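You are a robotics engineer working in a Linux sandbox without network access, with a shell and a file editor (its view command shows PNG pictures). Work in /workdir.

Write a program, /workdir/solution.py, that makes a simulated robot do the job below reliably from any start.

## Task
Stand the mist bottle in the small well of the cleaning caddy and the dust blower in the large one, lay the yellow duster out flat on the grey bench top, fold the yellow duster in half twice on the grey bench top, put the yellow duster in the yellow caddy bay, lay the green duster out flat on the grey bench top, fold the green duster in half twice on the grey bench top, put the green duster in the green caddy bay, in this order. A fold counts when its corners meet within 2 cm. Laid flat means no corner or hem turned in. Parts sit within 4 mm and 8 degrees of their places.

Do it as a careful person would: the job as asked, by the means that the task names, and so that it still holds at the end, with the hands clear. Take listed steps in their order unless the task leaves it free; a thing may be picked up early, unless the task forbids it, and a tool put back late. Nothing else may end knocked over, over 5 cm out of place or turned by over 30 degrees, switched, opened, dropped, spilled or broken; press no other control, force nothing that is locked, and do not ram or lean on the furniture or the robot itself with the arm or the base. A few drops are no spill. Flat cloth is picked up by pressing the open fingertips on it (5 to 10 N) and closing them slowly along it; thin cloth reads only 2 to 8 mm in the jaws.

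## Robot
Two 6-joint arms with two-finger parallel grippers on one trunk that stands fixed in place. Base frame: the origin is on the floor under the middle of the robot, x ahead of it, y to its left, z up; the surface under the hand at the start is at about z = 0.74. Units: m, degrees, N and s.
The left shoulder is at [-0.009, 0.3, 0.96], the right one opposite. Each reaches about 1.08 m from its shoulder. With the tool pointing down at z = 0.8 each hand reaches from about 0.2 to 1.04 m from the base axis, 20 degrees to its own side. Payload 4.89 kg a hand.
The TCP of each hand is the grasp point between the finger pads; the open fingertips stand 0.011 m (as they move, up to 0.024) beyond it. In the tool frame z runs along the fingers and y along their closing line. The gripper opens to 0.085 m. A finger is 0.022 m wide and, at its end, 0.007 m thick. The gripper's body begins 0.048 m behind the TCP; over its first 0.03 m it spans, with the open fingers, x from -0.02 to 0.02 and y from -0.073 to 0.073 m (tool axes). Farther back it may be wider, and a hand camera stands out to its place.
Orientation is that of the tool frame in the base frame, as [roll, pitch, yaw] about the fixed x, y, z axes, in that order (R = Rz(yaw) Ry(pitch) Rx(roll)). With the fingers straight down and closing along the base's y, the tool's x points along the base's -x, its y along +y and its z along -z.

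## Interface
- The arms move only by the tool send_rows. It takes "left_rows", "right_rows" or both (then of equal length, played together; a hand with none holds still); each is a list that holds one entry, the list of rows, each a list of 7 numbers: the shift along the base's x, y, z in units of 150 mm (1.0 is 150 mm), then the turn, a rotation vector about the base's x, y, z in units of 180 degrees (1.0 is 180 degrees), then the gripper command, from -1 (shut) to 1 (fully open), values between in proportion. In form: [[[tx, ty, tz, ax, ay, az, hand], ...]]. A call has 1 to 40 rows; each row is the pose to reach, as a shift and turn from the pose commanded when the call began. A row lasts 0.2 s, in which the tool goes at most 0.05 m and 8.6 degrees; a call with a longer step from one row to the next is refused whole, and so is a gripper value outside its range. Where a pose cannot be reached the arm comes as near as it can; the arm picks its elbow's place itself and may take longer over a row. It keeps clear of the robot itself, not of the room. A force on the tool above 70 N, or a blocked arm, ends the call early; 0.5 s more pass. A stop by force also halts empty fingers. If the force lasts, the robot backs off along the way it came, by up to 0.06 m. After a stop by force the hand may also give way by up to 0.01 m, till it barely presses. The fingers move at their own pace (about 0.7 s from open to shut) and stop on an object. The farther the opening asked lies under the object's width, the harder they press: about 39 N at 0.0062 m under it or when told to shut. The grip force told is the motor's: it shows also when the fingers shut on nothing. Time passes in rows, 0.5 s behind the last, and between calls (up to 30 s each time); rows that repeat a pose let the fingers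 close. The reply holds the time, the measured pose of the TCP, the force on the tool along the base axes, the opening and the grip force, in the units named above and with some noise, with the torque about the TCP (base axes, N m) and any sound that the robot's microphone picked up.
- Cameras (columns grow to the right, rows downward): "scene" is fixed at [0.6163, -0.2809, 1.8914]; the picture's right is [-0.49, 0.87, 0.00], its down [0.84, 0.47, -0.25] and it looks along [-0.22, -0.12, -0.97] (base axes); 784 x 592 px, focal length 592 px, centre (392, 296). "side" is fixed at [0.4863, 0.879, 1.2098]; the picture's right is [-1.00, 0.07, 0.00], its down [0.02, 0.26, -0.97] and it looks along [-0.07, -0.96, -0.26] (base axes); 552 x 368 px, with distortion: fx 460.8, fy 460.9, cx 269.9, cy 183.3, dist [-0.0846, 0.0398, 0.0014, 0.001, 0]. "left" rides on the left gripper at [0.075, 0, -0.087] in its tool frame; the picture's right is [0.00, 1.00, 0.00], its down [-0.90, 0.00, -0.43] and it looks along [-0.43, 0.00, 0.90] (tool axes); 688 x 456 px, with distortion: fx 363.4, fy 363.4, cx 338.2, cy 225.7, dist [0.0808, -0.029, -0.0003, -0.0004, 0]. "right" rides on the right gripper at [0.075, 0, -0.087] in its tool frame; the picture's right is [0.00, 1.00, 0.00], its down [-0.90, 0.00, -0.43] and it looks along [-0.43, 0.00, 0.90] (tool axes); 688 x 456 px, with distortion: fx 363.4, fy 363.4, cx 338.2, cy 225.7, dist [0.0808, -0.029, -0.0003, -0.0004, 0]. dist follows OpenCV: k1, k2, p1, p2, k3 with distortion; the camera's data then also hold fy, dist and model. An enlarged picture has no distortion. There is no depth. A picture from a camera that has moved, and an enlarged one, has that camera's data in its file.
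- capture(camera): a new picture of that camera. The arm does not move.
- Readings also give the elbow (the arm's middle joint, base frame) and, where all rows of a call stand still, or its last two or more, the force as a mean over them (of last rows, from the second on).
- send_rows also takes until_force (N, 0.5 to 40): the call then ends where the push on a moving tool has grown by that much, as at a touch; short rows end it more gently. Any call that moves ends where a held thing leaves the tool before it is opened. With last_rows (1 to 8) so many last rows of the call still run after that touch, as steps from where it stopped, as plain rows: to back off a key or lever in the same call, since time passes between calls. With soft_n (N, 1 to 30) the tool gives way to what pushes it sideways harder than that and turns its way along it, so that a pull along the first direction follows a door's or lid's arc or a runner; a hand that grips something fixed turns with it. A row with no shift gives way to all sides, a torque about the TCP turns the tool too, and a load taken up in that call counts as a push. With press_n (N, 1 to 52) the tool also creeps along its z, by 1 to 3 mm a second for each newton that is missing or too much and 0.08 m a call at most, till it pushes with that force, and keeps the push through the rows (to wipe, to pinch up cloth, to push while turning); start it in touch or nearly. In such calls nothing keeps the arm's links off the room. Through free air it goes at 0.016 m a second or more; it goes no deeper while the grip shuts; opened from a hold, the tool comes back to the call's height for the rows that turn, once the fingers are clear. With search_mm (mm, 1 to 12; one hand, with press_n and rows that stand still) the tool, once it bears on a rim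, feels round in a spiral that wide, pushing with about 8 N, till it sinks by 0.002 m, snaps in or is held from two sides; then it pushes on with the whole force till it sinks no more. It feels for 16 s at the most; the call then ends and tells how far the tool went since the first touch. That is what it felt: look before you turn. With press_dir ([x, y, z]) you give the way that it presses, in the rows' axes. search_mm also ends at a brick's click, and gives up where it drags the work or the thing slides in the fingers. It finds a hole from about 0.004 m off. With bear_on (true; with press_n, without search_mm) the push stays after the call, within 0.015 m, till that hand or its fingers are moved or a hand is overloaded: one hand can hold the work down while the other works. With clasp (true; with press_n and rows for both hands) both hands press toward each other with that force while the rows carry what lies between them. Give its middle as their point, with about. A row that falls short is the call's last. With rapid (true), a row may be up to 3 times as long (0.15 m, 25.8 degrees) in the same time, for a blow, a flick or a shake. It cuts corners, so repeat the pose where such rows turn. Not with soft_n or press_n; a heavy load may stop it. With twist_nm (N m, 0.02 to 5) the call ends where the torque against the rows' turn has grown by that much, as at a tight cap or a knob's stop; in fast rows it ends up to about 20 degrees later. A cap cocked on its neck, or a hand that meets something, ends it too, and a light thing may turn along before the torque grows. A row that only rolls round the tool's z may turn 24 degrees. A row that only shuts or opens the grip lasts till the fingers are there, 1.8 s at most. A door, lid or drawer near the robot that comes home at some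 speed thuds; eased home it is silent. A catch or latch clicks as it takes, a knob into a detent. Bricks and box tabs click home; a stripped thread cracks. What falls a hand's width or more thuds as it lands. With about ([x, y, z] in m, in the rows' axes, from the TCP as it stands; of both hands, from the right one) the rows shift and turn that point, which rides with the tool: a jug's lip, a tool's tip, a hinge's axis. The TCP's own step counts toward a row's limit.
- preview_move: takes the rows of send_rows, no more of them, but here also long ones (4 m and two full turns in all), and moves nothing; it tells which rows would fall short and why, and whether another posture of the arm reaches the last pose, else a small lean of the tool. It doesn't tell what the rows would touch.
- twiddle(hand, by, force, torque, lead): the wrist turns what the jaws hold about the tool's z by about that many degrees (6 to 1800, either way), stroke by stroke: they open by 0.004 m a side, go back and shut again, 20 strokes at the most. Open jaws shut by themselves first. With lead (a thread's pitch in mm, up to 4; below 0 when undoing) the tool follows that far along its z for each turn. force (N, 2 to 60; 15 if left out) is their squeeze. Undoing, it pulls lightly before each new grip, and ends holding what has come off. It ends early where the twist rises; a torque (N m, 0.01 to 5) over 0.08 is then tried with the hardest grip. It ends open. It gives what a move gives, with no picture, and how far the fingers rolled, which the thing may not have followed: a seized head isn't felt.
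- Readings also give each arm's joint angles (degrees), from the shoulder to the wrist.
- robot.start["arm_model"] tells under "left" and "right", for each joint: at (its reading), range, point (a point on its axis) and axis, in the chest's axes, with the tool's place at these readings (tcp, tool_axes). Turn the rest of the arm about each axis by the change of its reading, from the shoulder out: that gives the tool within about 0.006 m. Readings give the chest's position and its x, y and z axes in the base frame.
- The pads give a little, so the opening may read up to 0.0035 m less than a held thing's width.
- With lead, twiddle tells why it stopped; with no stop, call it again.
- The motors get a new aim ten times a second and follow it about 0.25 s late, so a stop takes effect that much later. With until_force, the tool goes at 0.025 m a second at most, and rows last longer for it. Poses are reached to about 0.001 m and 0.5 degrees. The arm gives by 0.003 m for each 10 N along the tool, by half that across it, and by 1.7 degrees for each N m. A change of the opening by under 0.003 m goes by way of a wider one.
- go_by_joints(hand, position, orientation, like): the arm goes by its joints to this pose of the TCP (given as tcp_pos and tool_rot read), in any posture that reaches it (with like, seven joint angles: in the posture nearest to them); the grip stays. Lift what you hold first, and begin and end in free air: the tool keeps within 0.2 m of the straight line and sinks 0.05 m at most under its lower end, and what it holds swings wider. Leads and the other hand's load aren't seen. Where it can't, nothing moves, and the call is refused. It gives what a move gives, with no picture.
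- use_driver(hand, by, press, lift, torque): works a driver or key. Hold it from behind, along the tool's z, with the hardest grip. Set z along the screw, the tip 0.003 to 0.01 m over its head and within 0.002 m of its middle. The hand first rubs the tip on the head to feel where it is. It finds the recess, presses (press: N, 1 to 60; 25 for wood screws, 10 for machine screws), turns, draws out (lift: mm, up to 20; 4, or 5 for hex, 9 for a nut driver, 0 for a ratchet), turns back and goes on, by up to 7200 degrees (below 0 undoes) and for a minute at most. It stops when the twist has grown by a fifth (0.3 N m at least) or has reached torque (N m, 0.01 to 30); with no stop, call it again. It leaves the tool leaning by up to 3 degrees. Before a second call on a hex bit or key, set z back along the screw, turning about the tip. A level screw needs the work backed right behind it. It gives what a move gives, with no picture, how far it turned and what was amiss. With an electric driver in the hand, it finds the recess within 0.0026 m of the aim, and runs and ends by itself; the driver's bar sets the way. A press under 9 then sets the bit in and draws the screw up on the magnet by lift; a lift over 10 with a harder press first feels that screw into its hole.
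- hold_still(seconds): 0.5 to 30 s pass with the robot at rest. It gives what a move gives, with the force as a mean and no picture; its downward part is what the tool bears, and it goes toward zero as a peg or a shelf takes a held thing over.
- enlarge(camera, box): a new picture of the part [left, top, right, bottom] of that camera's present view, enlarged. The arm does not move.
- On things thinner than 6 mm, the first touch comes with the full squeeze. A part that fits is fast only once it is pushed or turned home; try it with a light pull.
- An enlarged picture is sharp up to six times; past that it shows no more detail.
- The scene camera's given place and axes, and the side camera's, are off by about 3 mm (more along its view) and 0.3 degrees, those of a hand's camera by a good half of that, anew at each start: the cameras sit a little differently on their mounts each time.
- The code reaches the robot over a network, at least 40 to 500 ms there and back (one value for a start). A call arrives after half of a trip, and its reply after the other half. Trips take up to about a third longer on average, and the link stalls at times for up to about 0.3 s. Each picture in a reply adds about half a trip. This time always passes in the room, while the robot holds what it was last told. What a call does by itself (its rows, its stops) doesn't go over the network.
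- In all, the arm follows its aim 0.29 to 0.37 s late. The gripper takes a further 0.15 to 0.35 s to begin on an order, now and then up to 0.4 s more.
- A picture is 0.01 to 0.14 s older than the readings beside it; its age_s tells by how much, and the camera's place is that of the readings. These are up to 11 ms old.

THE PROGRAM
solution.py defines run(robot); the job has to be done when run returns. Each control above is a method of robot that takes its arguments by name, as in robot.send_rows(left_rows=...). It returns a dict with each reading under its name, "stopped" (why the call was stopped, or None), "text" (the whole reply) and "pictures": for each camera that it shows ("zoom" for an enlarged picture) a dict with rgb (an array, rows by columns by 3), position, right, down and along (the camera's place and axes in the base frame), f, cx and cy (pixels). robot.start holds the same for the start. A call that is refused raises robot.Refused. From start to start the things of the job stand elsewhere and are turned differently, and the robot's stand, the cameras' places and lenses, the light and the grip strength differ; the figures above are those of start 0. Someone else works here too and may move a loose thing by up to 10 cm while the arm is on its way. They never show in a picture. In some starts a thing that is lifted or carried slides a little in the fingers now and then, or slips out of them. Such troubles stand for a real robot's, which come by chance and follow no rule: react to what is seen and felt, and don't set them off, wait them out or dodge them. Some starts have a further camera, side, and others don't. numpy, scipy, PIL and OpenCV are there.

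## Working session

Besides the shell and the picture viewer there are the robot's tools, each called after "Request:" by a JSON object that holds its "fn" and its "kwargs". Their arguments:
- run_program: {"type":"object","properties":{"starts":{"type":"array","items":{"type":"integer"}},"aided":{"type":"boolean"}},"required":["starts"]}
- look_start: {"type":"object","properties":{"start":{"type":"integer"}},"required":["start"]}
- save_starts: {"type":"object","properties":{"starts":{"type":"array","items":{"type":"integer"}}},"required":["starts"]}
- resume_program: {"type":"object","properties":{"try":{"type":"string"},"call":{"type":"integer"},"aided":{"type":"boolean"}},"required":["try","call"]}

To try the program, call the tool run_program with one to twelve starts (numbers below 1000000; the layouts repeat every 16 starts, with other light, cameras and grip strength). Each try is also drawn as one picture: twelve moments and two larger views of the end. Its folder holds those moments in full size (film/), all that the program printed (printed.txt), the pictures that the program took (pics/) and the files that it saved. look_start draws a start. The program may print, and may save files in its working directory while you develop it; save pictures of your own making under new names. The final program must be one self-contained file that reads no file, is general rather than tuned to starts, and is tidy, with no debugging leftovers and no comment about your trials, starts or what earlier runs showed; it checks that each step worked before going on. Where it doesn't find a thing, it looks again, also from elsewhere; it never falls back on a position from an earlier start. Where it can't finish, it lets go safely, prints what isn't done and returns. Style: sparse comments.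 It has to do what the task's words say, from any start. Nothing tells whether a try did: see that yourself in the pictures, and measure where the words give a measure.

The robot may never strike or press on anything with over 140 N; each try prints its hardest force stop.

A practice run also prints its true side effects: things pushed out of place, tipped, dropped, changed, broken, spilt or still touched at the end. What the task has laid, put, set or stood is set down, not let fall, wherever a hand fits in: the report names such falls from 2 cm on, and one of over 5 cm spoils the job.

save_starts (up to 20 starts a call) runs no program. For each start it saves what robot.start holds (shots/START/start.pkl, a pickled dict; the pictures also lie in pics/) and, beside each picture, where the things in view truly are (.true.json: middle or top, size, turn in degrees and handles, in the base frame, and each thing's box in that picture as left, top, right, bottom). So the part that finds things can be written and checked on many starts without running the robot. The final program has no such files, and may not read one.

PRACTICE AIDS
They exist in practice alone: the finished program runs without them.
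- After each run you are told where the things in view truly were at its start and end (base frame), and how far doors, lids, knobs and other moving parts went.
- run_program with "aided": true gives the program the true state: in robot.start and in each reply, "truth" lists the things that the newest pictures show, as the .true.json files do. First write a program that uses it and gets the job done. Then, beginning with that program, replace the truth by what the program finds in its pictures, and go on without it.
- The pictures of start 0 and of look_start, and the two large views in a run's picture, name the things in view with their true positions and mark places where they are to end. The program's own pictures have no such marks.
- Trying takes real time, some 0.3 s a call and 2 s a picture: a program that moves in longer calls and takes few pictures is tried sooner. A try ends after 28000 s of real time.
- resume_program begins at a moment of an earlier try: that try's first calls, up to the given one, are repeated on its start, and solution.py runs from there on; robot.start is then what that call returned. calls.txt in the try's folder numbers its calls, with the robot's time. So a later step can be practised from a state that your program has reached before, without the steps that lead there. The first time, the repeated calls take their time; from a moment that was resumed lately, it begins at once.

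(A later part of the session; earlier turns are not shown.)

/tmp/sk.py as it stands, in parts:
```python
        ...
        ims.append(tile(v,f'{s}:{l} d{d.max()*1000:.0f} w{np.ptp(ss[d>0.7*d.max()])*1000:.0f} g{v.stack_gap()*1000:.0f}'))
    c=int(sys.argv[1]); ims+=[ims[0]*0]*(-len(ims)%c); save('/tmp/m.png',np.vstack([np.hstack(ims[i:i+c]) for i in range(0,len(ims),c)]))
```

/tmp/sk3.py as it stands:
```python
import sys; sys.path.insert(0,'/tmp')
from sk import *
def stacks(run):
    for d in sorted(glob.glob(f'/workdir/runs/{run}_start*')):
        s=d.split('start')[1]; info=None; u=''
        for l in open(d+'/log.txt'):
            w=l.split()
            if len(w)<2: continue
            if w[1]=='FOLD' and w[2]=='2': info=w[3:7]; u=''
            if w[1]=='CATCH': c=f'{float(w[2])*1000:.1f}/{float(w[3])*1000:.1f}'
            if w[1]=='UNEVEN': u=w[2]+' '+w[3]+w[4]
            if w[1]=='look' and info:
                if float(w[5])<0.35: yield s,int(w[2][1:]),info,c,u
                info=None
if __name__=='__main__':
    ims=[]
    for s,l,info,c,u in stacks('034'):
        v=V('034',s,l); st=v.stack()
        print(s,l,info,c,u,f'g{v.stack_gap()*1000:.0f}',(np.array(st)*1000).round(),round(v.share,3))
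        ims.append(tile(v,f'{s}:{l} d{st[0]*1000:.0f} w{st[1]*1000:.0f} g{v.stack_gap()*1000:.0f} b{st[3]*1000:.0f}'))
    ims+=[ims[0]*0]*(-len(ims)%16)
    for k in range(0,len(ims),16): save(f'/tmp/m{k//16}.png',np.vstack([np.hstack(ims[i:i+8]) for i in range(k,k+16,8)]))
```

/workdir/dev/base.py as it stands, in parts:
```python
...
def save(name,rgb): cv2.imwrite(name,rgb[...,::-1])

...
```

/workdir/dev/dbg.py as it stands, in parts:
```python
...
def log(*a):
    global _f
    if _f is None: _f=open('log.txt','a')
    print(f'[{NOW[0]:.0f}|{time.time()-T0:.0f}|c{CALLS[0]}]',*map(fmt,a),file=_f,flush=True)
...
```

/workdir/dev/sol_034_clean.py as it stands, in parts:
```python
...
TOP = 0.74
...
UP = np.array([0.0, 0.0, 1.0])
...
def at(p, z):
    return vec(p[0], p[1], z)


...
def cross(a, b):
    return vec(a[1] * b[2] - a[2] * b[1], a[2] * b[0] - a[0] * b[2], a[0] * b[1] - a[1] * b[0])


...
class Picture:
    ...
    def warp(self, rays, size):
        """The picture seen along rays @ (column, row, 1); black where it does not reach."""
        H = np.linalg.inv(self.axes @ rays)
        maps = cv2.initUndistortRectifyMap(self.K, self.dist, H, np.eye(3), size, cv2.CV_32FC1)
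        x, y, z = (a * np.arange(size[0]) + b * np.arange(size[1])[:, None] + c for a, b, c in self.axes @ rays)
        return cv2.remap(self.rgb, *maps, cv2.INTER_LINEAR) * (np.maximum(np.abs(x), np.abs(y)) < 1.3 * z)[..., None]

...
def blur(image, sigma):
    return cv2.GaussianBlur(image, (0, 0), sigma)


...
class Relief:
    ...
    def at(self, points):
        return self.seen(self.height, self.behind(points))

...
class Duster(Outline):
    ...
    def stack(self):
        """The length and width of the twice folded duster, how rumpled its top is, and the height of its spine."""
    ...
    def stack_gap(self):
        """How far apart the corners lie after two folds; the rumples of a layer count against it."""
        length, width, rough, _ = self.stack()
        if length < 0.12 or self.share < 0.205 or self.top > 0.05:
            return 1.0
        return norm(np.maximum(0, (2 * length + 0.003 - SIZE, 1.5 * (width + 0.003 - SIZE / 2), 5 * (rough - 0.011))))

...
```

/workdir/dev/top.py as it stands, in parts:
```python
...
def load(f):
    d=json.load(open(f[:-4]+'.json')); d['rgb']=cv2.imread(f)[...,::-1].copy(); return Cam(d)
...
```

View /tmp/m0.png

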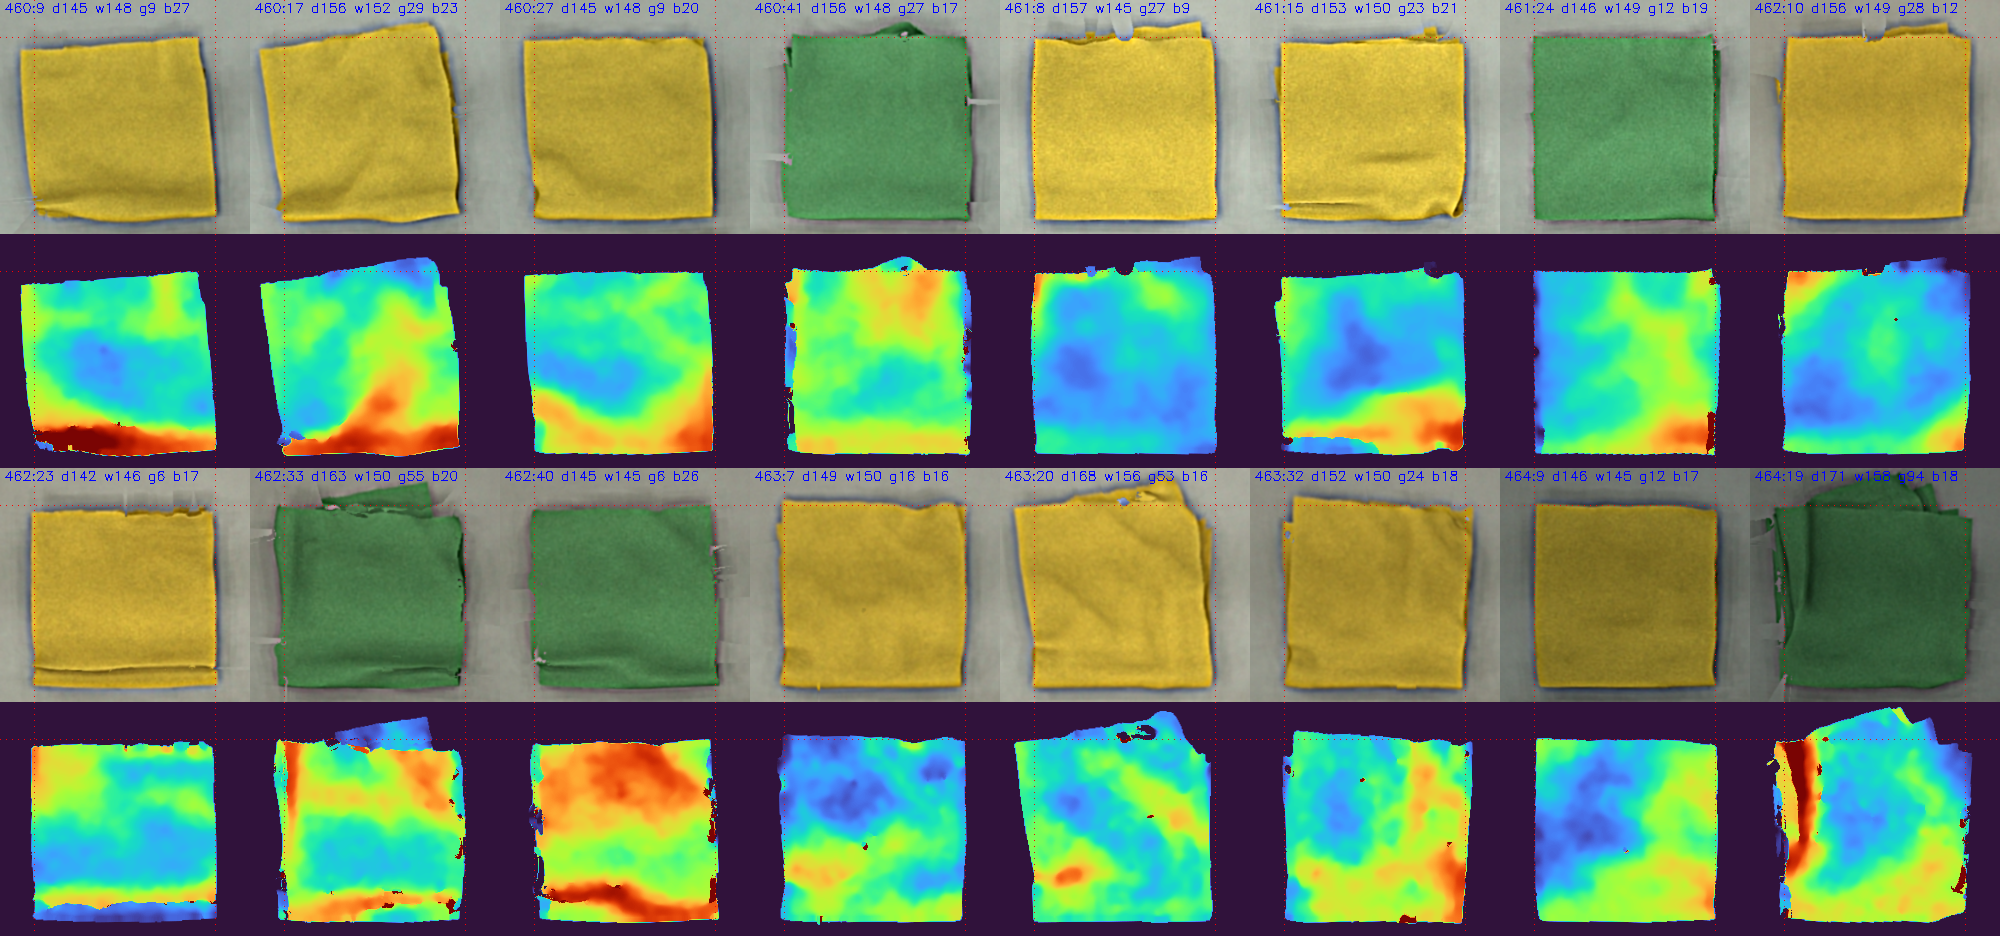

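View /tmp/m1.png

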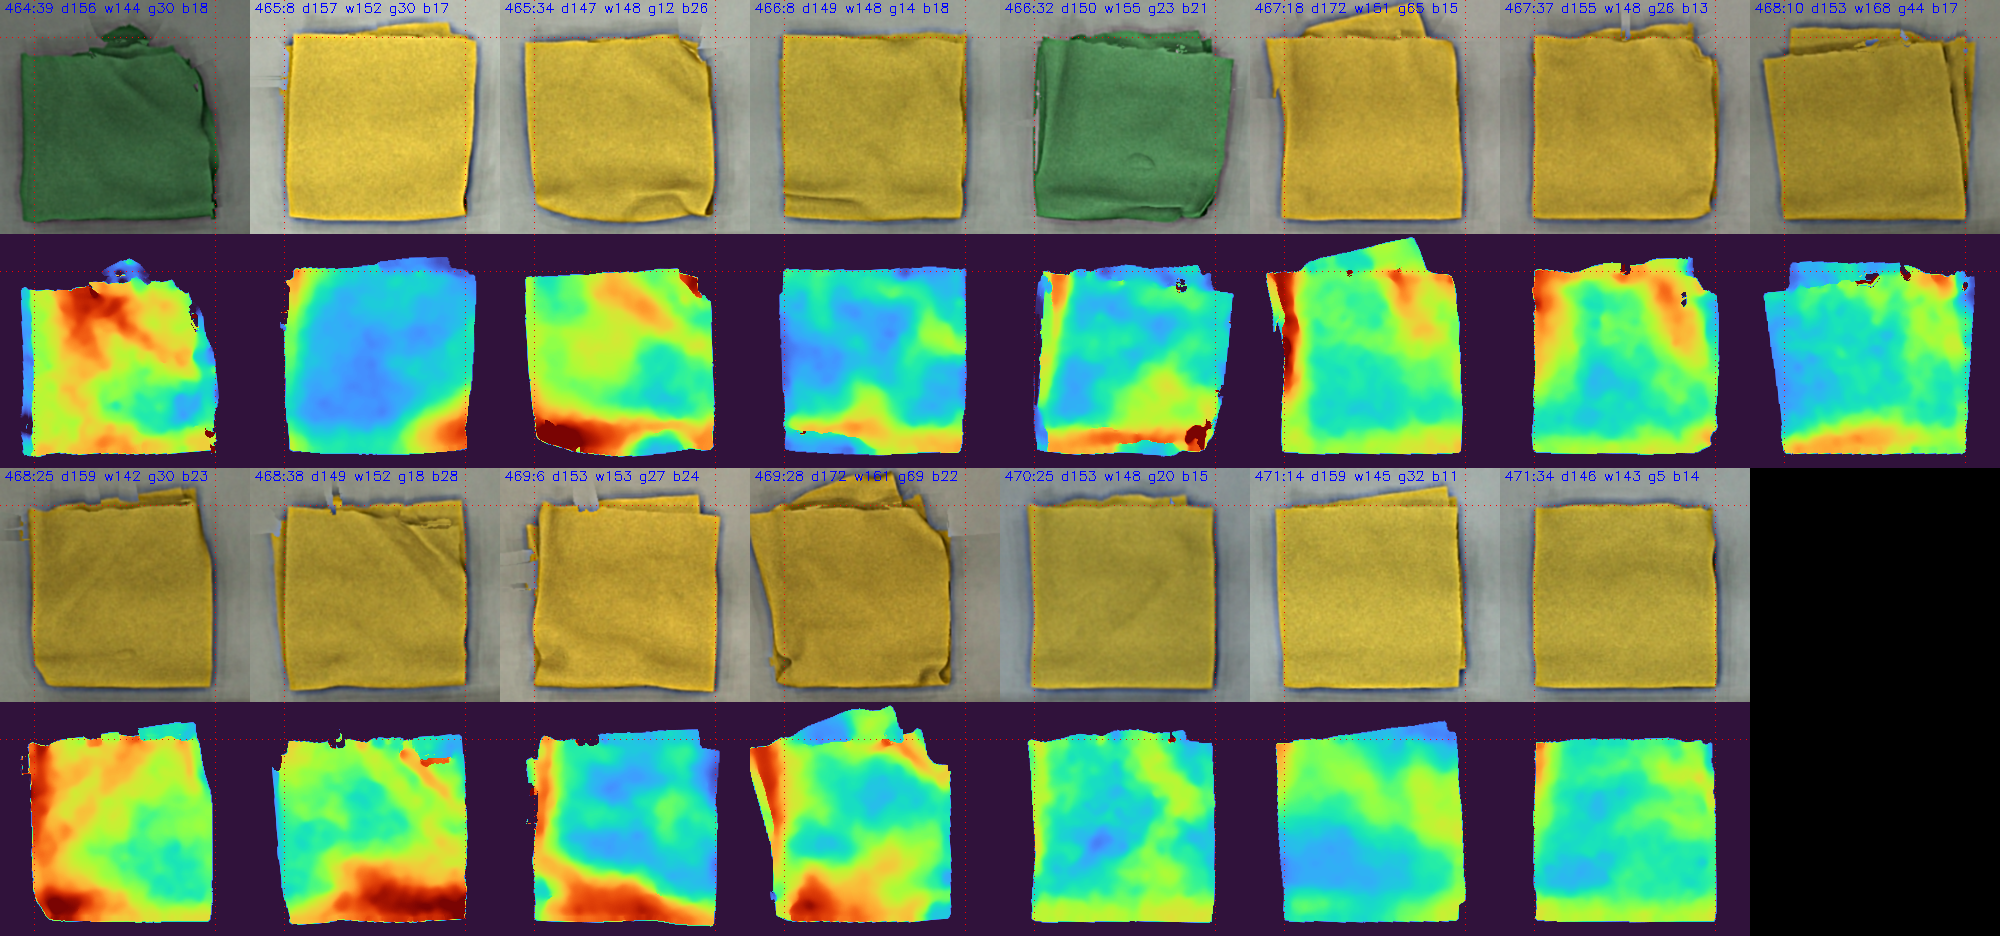

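```bash
cd /tmp; cat > g4.py <<'E'
import glob,re,sys
for run in sys.argv[1].split(','):
  for d in sorted(glob.glob(f'/workdir/runs/{run}_start*')):
    s=d.split('start')[1]; cur=None
    for l in open(d+'/log.txt'):
        w=l.split()
        if len(w)<2: continue
        if w[1]=='FOLD' and w[2]=='2': cur=[w[3]]
        if cur is None: continue
        if w[1] in('pressed',) and w[2]=='right': cur.append('F'+re.findall(r'F\[(.*?)\]',l)[0].split(',')[-1].strip())
        if w[1] in('closed','pinched','hung','laid') and w[2]=='right': cur.append(w[1][0]+f"{float(re.findall(r'w=([\d.]+)',l)[0])*1000:.1f}")
        if w[1] in('pinched',) and w[2]=='right': cur.append('ff'+re.findall(r'ff=([\d.]+)',l)[0])
        if w[1] in('hung','laid') and w[2]=='left': cur.append(f"(L{float(re.findall(r'w=([\d.]+)',l)[0])*1000:.1f})")
        if w[1]=='stood': cur.append('z'+','.join(x.split(',')[-1][:4] for x in w[2:]))
        if w[1]=='tauten': cur.append(f't{float(w[2])*1000:.1f}/{float(w[3]):.1f}N')
        if w[1]=='look':
            if float(w[5])<0.35: print(s,w[2],f'g{float(w[-1])*1000:.0f}',*cur)
            cur=None
E
python3 g4.py 034 | sort -t g -k2 -n; sed -n '/FOLD 2/,/look/p' /workdir/runs/034_start464/log.txt | cut -c1-220 | sed -n 24,50p
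```

```text
471 L34 g5 0.058 z-6.1,-3.9 F7.02 c4.0 p4.0 ff19.9 t0.8/-0.1N (L3.9) h4.0 (L3.9) l4.4
462 L23 g6 0.058 z-6.1,-5.5 F10.95 c8.1 p8.1 ff25.7 t0.5/2.0N (L7.5) h8.1 (L6.9) l7.5
462 L40 g6 0.058 z-6.2,-5.4 F8.56 c5.3 p5.3 ff3.3 t0.8/1.8N (L5.1) h4.1 (L4.6) l4.1
460 L09 g9 0.058 z-6.2,-5.5 F7.06 c4.5 p4.5 ff25.5 t0.5/2.6N (L3.2) h4.5 (L3.2) l4.5
460 L27 g9 0.058 z-6.3,-5.2 F8.84 c5.4 p4.5 ff25.6 t0.6/1.6N (L3.5) h4.5 (L3.5) l4.2
461 L24 g12 0.058 z-6.3,-5.4 F8.57 c10.8 p4.8 ff24.6 t0.8/1.4N (L3.7) h4.4 (L3.7) l4.8
464 L09 g12 0.058 z-6.6,-5.0 F8.01 c7.8 p4.0 ff27.6 t1.6/1.2N (L3.9) h4.0 (L3.9) l4.7
465 L34 g12 0.058 z-6.2,-5.5 F3.22 c6.5 p5.0 ff20.9 t1.1/2.1N (L2.9) h5.0 (L3.2) l5.3
466 L08 g14 0.062 z-6.3,-5.3 F12.6 c11.1 p3.8 ff28.3 t3.3/1.3N (L6.1) h3.8 (L6.0) l3.8
463 L07 g16 0.058 z-6.1,-6.0 F8.39 c5.4 p3.9 ff41.2 t0.1/2.4N (L3.3) h3.9 (L2.9) l3.8
468 L38 g18 0.062 z-6.6,-5.7 F13.37 c6.2 p4.1 ff38.8 t2.1/1.4N (L3.7) h4.1 (L3.7) l4.1
470 L25 g20 0.062 z-6.5,-6.5 F9.25 c4.1 p4.1 ff32.8 t0.4/1.5N (L3.6) h3.5 (L3.6) l3.5
461 L15 g23 0.058 z-6.2,-5.2 F7.76 c6.3 p4.0 ff25.2 t0.6/1.8N (L6.5) h4.0 (L6.0) l4.3
466 L32 g23 0.058 z-6.1,-5.4 F8.88 c7.8 p3.5 ff27.9 t1.1/1.9N (L3.9) h3.2 (L3.9) l3.2
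463 L32 g24 0.058 z-6.2,-5.2 F7.87 c4.7 p4.1 ff42.2 t-0.4/2.5N (L3.2) h4.1 (L3.2) l4.1
467 L37 g26 0.058 z-5.9,-5.7 F8.95 c8.2 p4.0 ff27.4 t0.6/1.2N (L4.1) h4.0 (L4.1) l3.9
460 L41 g27 0.058 z-7.2,-5.3 F8.01 c4.4 p3.6 ff26.0 t0.7/1.9N (L3.5) h3.6 (L3.5) l4.0
461 L08 g27 0.05 z-6.4,-5.8 F11.03 c7.3 p4.1 ff24.6 t1.1/1.8N (L4.0) h3.5 (L4.0) l3.5
469 L06 g27 0.058 z-6.3,-5.8 F7.35 c5.4 p5.4 ff28.6 t3.5/0.4N (L3.2) h5.8 (L3.2) l3.7
462 L10 g28 0.058 z-6.3,-6.8 F5.14 c5.9 p3.9 ff26.5 t0.5/3.3N (L4.1) h3.9 (L3.9) l3.5
460 L17 g29 0.062 z-4.3,-5.3 F11.65 c8.6 p3.4 ff25.1 t2.0/2.1N (L4.2) h3.4 (L4.2) l3.3
464 L39 g30 0.058 z-6.0,-5.9 F7.77 c9.3 p3.1 ff28.0 t2.1/1.8N (L3.6) h3.1 (L3.6) l3.1
465 L08 g30 0.058 z-6.4,-5.3 F3.36 c10.8 p4.8 ff21.5 t0.3/2.6N (L4.4) h4.8 (L4.1) l4.6
468 L25 g30 0.058 z-6.1,-5.1 F7.79 c3.6 p3.6 ff39.3 t0.4/1.7N (L3.2) h3.6 (L3.2) l3.6
471 L14 g32 0.058 z-6.1,-5.8 F10.54 c42.6 p3.7 ff19.7 t1.2/1.1N (L4.1) h3.7 (L3.9) l3.7
468 L10 g44 0.062 z-6.3,-5.6 F13.52 c8.4 p4.0 ff39.2 t1.5/2.3N (L3.9) h4.0 (L3.9) l4.0
463 L20 g53 0.05 z-6.2,-8.8 F11.22 c10.3 p3.2 ff41.7 t0.7/2.1N (L2.9) h3.2 (L2.9) l3.2
462 L33 g55 0.058 z-6.4,-5.2 F8.74 c7.1 p5.8 ff27.4 t0.2/2.0N (L3.2) h5.8 (L3.2) l5.1
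467 L18 g65 0.058 z-6.1,-5.9 F10.3 c10.8 p10.8 ff25.4 t0.6/2.8N (L4.1) h10.8 (L4.1) l9.5
469 L28 g69 0.058 z-6.4,-5.7 F7.49 c7.5 p3.7 ff28.7 t1.2/1.8N (L3.7) h3.1 (L3.7) l3.1
464 L19 g94 0.058 z-6.0,-5.9 F3.69 c8.8 p2.9 ff27.3 t1.7/1.4N (L3.9) h2.9 (L3.3) l2.9
[663|2846|c320] pressed right [0.8457, -0.1885, 0.7633] [-179.7, -19.8, 170.9] F[-0.44, 0.3, 3.69] w=0.0587 ff=1.3
[672|2921|c321] closed left [0.73, -0.1717, 0.7676] [-179.9, 20.3, 170.9] F[0.47, -0.71, 8.42] w=0.0067 ff=4.3
[672|2921|c321] closed right [0.8464, -0.1884, 0.7682] [-179.5, -19.9, 170.7] F[-0.24, -1.08, 8.59] w=0.0088 ff=6.3
[676|2954|c322] pinched left [0.7302, -0.1716, 0.7689] [-179.9, 20.5, 170.9] F[1.22, -0.11, 0.49] w=0.0039 ff=27.7
[676|2954|c322] pinched right [0.8453, -0.1887, 0.7697] [-179.5, -20.2, 170.7] F[-1.31, -0.23, 2.39] w=0.0029 ff=27.3
[676|2954|c322] CATCH 0.0039 0.0029
[678|2971|c324] UNEVEN 2 [121.5,123.5] [0.,5.5]
[681|2997|c326] tauten 0.001725 1.373
[681|2997|c326] hung left [0.7124, -0.1702, 0.9099] [-179.7, 19.9, 171.0] F[1.2, -0.3, -0.8] w=0.0039 ff=28.1
[681|2997|c326] hung right [0.832, -0.1895, 0.9087] [179.8, -19.9, 170.9] F[-1.5, 0.2, -1.1] w=0.0029 ff=27.4
[689|3067|c328] laid left [0.7335, -0.1085, 0.7717] [148.4, 17.4, 79.7] F[0.1, -2.4, 0.3] w=0.0033 ff=28.1
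[689|3067|c328] laid right [0.7342, -0.23, 0.7717] [148.2, -17.4, 100.4] F[0.3, 1.2, -0.1] w=0.0029 ff=27.7
[698|3093|c334] look L19 right area 0.2747 sides [0.157,0.14,0.162,0.161] top 0.031 wavy 0.02037 blunt [0.015,0.003,0.007,0.025] keen [47.,67.,54.,55.] [55.,24.,72.,18.] gaps 1 0.09351
[1252|5932|c600] FOLD 2 0.058 0.022 20 -20 skew -0.007613
[1256|5940|c601] aimed [0.567,2.494,2.345] [-1.455,2.091,2.345]
[1257|5947|c602] aimed [1.067,-0.206,-1.855] [0.045,0.091,0.245]
[1260|5963|c604] stood [1.067,-0.206,-6.055] [0.445,0.091,-5.955]
[1260|5963|c604] pressed left [0.7298, -0.1636, 0.7632] [-179.8, 20.4, 168.1] F[-0.08, 0.23, 8.42] w=0.0588 ff=1.8
[1260|5963|c604] pressed right [0.8457, -0.1878, 0.7633] [179.9, -19.7, 168.0] F[-1.55, -0.2, 7.77] w=0.0584 ff=1.5
[1265|5990|c605] closed left [0.73, -0.1636, 0.7677] [-179.5, 20.3, 168.1] F[-0.18, -0.34, 8.87] w=0.0036 ff=28.0
[1265|5990|c605] closed right [0.846, -0.1873, 0.7682] [179.8, -19.5, 168.1] F[0.44, 1.06, 9.13] w=0.0093 ff=27.4
[1268|6014|c606] pinched left [0.7301, -0.1637, 0.7677] [-179.5, 20.3, 168.1] F[-0.93, 1.05, 8.29] w=0.0036 ff=27.2
[1268|6014|c606] pinched right [0.8461, -0.1876, 0.7687] [179.6, -19.5, 168.2] F[-0.05, 0.25, 0.83] w=0.0031 ff=28.0
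[1268|6014|c606] CATCH 0.0036 0.0031
[1270|6032|c608] UNEVEN 3 [123.,115.] [0.,0.]
[1274|6056|c610] tauten 0.002092 1.779
[1274|6056|c610] hung left [0.7115, -0.1629, 0.9079] [179.8, 20.0, 168.3] F[1.5, 0.5, 0.2] w=0.0036 ff=27.1
```

```bash
cd /tmp; cat > u5.py <<'E'
from sk3 import *
ims=[]
for s,l,info,c,u in stacks('034'):
    if not u: continue
    v=V('034',s,l); g=v.stack_gap()
    data,n,_,inward,_,here,wl,wr=pickle.load(open(f'/workdir/runs/034_start{s}/U{int(u.split()[0]):02d}.pkl','rb'))
    p=Picture(data); across=cross(inward,UP)
    im=p.warp(np.c_[across*0.0006,-inward*0.0006,at(here,TOP+0.003)-across*0.15+inward*0.045-p.pos],(500,200)).astype(np.float32)
    im=np.clip(im+1.5*(blur(im,0.8)-blur(im,5)),0,255).astype(np.uint8)
    cv2.putText(im,f'{s}:{l} g{g*1000:.0f} b{v.stack()[3]*1000:.0f} {c} {u}',(4,14),0,0.45,(255,0,0),1); ims.append((g,im))
ims=[im for g,im in sorted(ims,key=lambda x:x[0])]; ims+=[ims[0]*0]*(-len(ims)%4)
save('/tmp/m.png',np.vstack([np.hstack(ims[i:i+4]) for i in range(0,len(ims),4)]))
E
python3 u5.py
```

```text
(no output)
```

View /tmp/m.png

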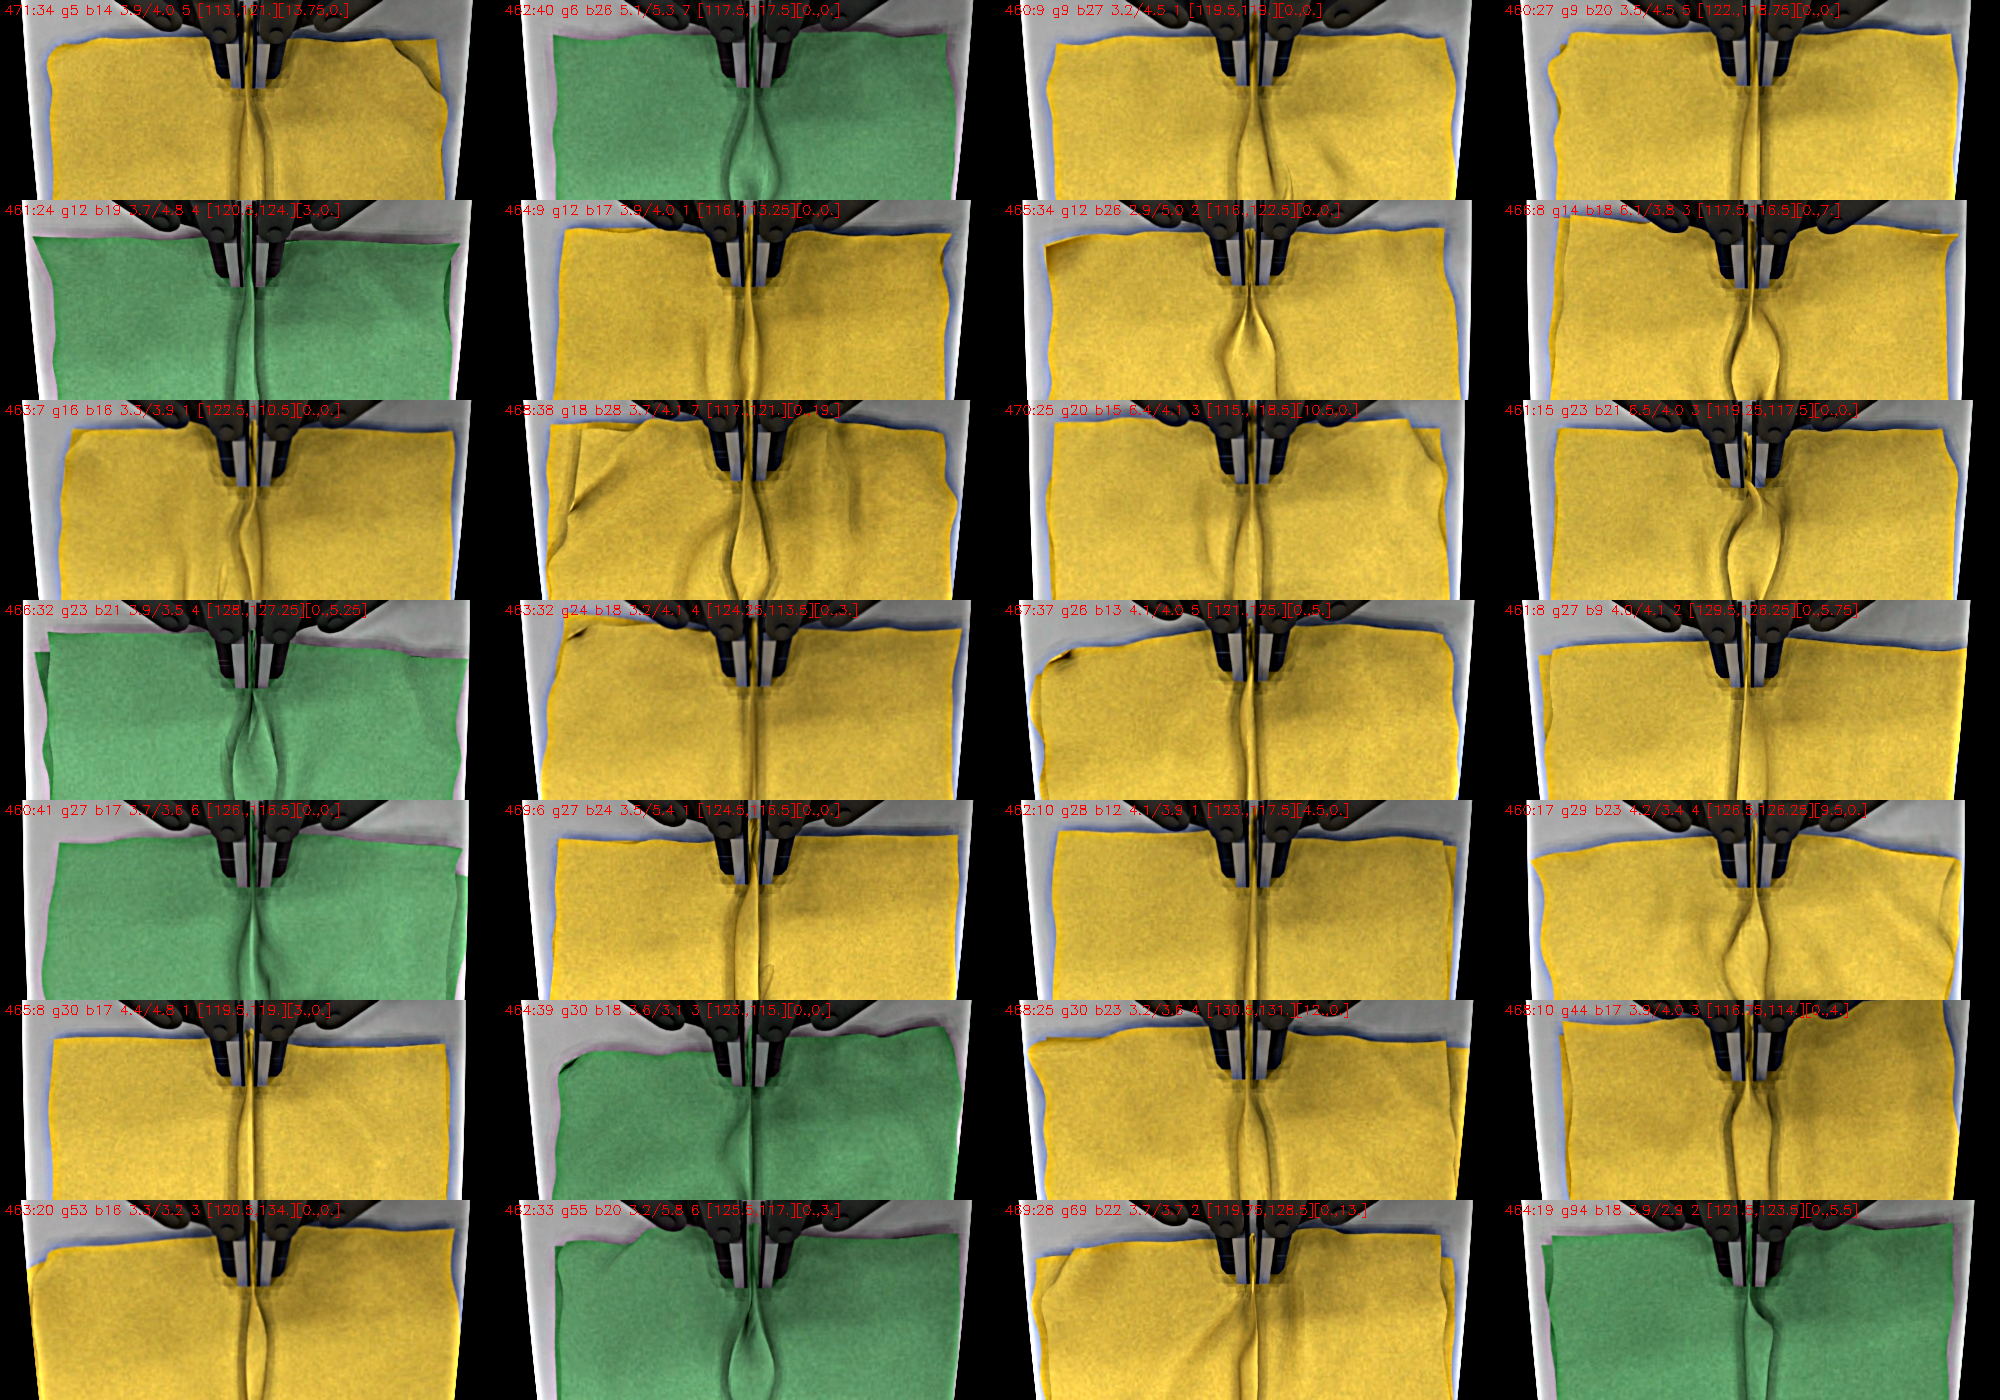

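```bash
cd /tmp; cat > g5.py <<'E'
import glob,re,sys
import numpy as np
for run in sys.argv[1].split(','):
  for d in sorted(glob.glob(f'/workdir/runs/{run}_start*')):
    s=d.split('start')[1]; cur=None; f1=None
    for l in open(d+'/log.txt'):
        w=l.split()
        if len(w)<2: continue
        if w[1]=='FOLD' and w[2]=='1': f1=[]
        if f1 is not None and w[1]=='pinched': 
            f1.append(f"{float(re.findall(r'w=([\d.]+)',l)[0])*1000:.1f}/{re.findall(r'ff=([\d.]+)',l)[0]}")
            if len(f1)==2: print(s,'   fold1',*f1); f1=None
        if w[1]=='FOLD' and w[2]=='2': cur=[w[0].split('|')[0][1:],*w[3:7],f'sk{float(w[-1])*1000:.0f}']; op=float(w[3])
        if cur is None: continue
        if w[1] in('closed','pinched') and w[2]=='right': cur.append(w[1][0]+f"{float(re.findall(r'w=([\d.]+)',l)[0])*1000:.1f}/{float(re.findall(r'ff=([\d.]+)',l)[0]):.0f}")
        if w[1]=='CATCH': cur.append(f'L{float(w[2])*1000:.1f}')
        if w[1]=='UNEVEN':
            n=[float(x) for x in re.findall(r'-?[\d.]+',w[3]+w[4])]; e=145-op*500; cur.append(f'slip {n[0]-e:.0f},{n[1]-e:.0f} jut {n[2]:.0f},{n[3]:.0f}')
        if w[1]=='look':
            print(s,*cur,f'=> g{float(w[-1])*1000:.0f}' if float(w[5])<0.35 else ''); cur=None
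E
python3 g5.py 034
```

```text
460    fold1 2.3/25.6 2.5/25.6
460 346 0.058 0.022 20 -20 sk4 c4.5/26 p4.5/26 L3.2 slip 4,3 jut 0,0 => g9
460    fold1 2.3/25.9 2.3/25.8
460 513 0.058 0.022 16 -24 sk0 c10.5/26 p10.6/24 L3.8 slip 12,12 jut 6,0 
460 549 0.05 0.022 16 -24 sk-2 c10.3/23 p10.3/25 L4.0 slip 10,7 jut 6,0 
460 583 0.062 0.026 16 -24 sk-4 c8.6/24 p3.4/25 L4.2 slip 12,12 jut 10,0 => g29
460    fold1 2.4/26.1 2.2/25.5
460 856 0.058 0.022 20 -20 sk-2 c5.4/5 p4.5/26 L3.5 slip 6,3 jut 0,0 => g9
460    fold1 2.3/25.1 2.4/25.8
460 1253 0.058 0.022 16 -24 sk-1 c4.4/5 p3.6/26 L3.7 slip 10,0 jut 0,0 => g27
461    fold1 2.2/25.0 2.2/25.0
461 316 0.058 0.022 20 -20 sk-3 c7.9/7 p4.4/25 L4.2 slip 4,16 jut 0,0 
461 351 0.05 0.022 20 -20 sk5 c7.3/5 p4.1/25 L4.0 slip 10,6 jut 0,6 => g27
461    fold1 2.3/25.1 2.4/24.2
461 545 0.058 0.022 20 -20 sk3 c6.3/3 p4.0/25 L6.5 slip 3,2 jut 0,0 => g23
461    fold1 2.1/24.7 2.2/24.3
461 829 0.058 0.022 20 -20 sk-0 c10.8/22 p4.8/25 L3.7 slip 4,8 jut 3,0 => g12
462    fold1 2.2/25.4 2.4/22.2
462 371 0.058 0.022 20 -20 sk-1 c5.9/3 p3.9/26 L4.1 slip 7,2 jut 4,0 => g28
462    fold1 2.4/26.4 2.5/26.5
462 618 0.058 0.022 20 -20 sk-6 c8.3/27 p7.9/27 L5.0 slip 7,4 jut 0,0 
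462 650 0.05 0.022 20 -20 sk-8 c10.2/26 p9.7/22 L4.5 slip 3,1 jut 0,0 
462 686 0.062 0.026 24 -20 sk-4 c9.8/25 p8.4/26 L6.0 slip 6,7 jut 0,0 
462 725 0.054 0.019 20 -20 sk-5 c8.6/25 p8.7/16 L7.1 slip 4,2 jut 0,0 
462 766 0.058 0.022 20 -20 sk-5 c8.1/27 p8.1/26 L7.5 => g6
462    fold1 2.3/26.5 2.3/26.9
462 1078 0.058 0.022 20 -20 sk3 c7.1/10 p5.8/27 L3.2 slip 10,1 jut 0,3 => g55
462    fold1 2.4/26.8 2.4/26.6
462 1282 0.058 0.022 20 -20 sk4 c5.3/4 p5.3/3 L5.1 slip 2,2 jut 0,0 => g6
463    fold1 1.9/41.4 2.5/41.7
463 280 0.058 0.022 20 -20 sk-1 c5.4/8 p3.9/41 L3.3 slip 6,-6 jut 0,0 => g16
463    fold1 1.9/41.6 2.4/41.8
463 629 0.058 0.022 20 -20 sk0 c9.5/28 p3.1/42 L2.7 slip 4,18 jut 0,0 
463 665 0.05 0.022 20 -20 sk10 c10.3/38 p3.2/42 L3.3 slip 0,14 jut 0,0 => g53
463    fold1 2.4/41.8 2.3/41.7
463 1002 0.058 0.022 20 -20 sk-0 c4.7/10 p4.1/42 L3.2 slip 8,-2 jut 0,3 => g24
464    fold1 2.4/27.6 2.4/25.2
464 331 0.058 0.022 20 -20 sk0 c7.8/5 p4.0/28 L3.9 slip 0,-3 jut 0,0 => g12
464    fold1 2.3/27.6 2.7/28.0
464 655 0.058 0.022 20 -20 sk-0 c8.8/6 p2.9/27 L3.9 slip 6,8 jut 0,6 => g94
464    fold1 2.5/24.5 3.0/27.7
464 1252 0.058 0.022 20 -20 sk-8 c9.3/27 p3.1/28 L3.6 slip 7,-1 jut 0,0 => g30
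465    fold1 2.4/20.7 2.4/21.4
465 362 0.058 0.022 16 -24 sk1 c10.8/19 p4.8/22 L4.4 slip 4,3 jut 3,0 => g30
465    fold1 2.3/21.1 2.3/20.6
465 1265 0.058 0.022 16 -24 sk2 c6.5/7 p5.0/21 L2.9 slip 0,6 jut 0,0 => g12
466    fold1 2.4/23.1 2.2/28.0
466 256 0.058 0.022 16 -24 sk5 c10.3/26 p8.2/23 L3.8 slip 7,7 jut 0,4 
466 293 0.05 0.022 16 -24 sk4 c10.9/26 p10.9/27 L6.6 slip 9,8 jut 0,8 
466 324 0.062 0.026 16 -24 sk6 c11.1/26 p3.8/28 L6.1 slip 4,2 jut 0,7 => g14
466    fold1 2.4/27.0 2.5/27.5
466    fold1 2.5/27.8 2.5/27.6
466 1017 0.058 0.022 16 -24 sk0 c7.8/6 p3.5/28 L3.9 slip 12,11 jut 0,5 => g23
467    fold1 2.1/27.7 2.5/28.1
467 509 0.058 0.022 20 -20 sk-4 c10.4/28 p10.4/27 L3.8 slip 15,14 jut 0,7 
467 545 0.05 0.022 20 -20 sk1 c10.5/28 p10.9/25 L3.7 slip 8,10 jut 0,7 
467 586 0.062 0.026 20 -20 sk5 c10.8/27 p10.8/27 L6.1 slip 16,16 jut 0,8 
467 639 0.054 0.019 20 -20 sk6 c10.4/26 p10.4/28 L4.6 slip 12,13 jut 0,8 
467 672 0.058 0.022 20 -20 sk5 c10.8/26 p10.8/25 L4.1 => g65
467    fold1 2.6/27.7 2.6/25.3
467 1265 0.058 0.022 20 -20 sk3 c8.2/23 p4.0/27 L4.1 slip 5,9 jut 0,5 => g26
468    fold1 2.6/38.7 2.4/36.0
468 304 0.058 0.022 20 -20 sk1 c10.3/37 p10.4/33 L4.0 slip 15,14 jut 0,4 
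468 336 0.05 0.022 20 -20 sk4 c10.4/37 p9.7/38 L2.8 slip 9,12 jut 0,6 
468 372 0.062 0.026 20 -20 sk4 c8.4/28 p4.0/39 L3.9 slip 3,0 jut 0,4 => g44
468    fold1 2.3/38.5 2.2/38.9
468 804 0.058 0.022 20 -20 sk-1 c3.6/39 p3.6/39 L3.2 slip 14,15 jut 12,0 => g30
468    fold1 2.5/39.0 2.3/39.4
468 1080 0.058 0.022 20 -20 sk-1 c8.5/38 p3.6/39 L3.1 slip 4,12 jut 0,16 
468 1115 0.05 0.022 20 -20 sk3 c9.7/37 p8.5/37 L3.1 slip 1,12 jut 0,19 
468 1156 0.062 0.026 24 -20 sk6 c6.2/5 p4.1/39 L3.7 slip 3,7 jut 0,19 => g18
469    fold1 2.4/29.1 2.4/29.4
469 313 0.058 0.022 20 -20 sk-2 c5.4/29 p5.4/29 L3.5 slip 8,0 jut 0,0 => g27
469    fold1 2.4/28.7 2.6/28.9
469 993 0.058 0.022 20 -20 sk3 c7.5/28 p3.7/29 L3.7 slip 4,12 jut 0,13 => g69
470    fold1 2.6/32.8 2.1/32.5
470 935 0.058 0.022 16 -24 sk-20 c11.0/22 p9.1/33 L4.0 slip 10,7 jut 10,0 
470 971 0.05 0.022 16 -24 sk-3 c9.4/33 p8.2/33 L3.2 slip 7,2 jut 11,0 
470 1010 0.062 0.026 16 -24 sk0 c4.1/33 p4.1/33 L6.4 slip 1,4 jut 10,0 => g20
471    fold1 2.5/20.5 2.4/19.6
471 367 0.058 0.022 20 -20 sk2 c12.0/20 p12.1/18 L4.1 slip 9,16 jut 0,10 
471 409 0.05 0.022 20 -20 sk6 c11.7/20 p11.7/19 L4.3 slip 8,10 jut 0,9 
471 451 0.062 0.026 24 -20 sk5 c36.4/2 p11.1/20 L4.3 slip 15,15 jut 0,11 
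471 485 0.054 0.019 20 -20 sk5 c10.8/16 p4.0/19 L4.7 slip 8,10 jut 18,9 
471 519 0.058 0.022 24 -20 sk-0 c42.6/1 p3.7/20 L4.1 => g32
471    fold1 2.7/19.7 2.6/19.7
471 1179 0.058 0.022 20 -20 sk-1 c4.0/20 p4.0/20 L3.9 slip -3,5 jut 14,0 => g5
```

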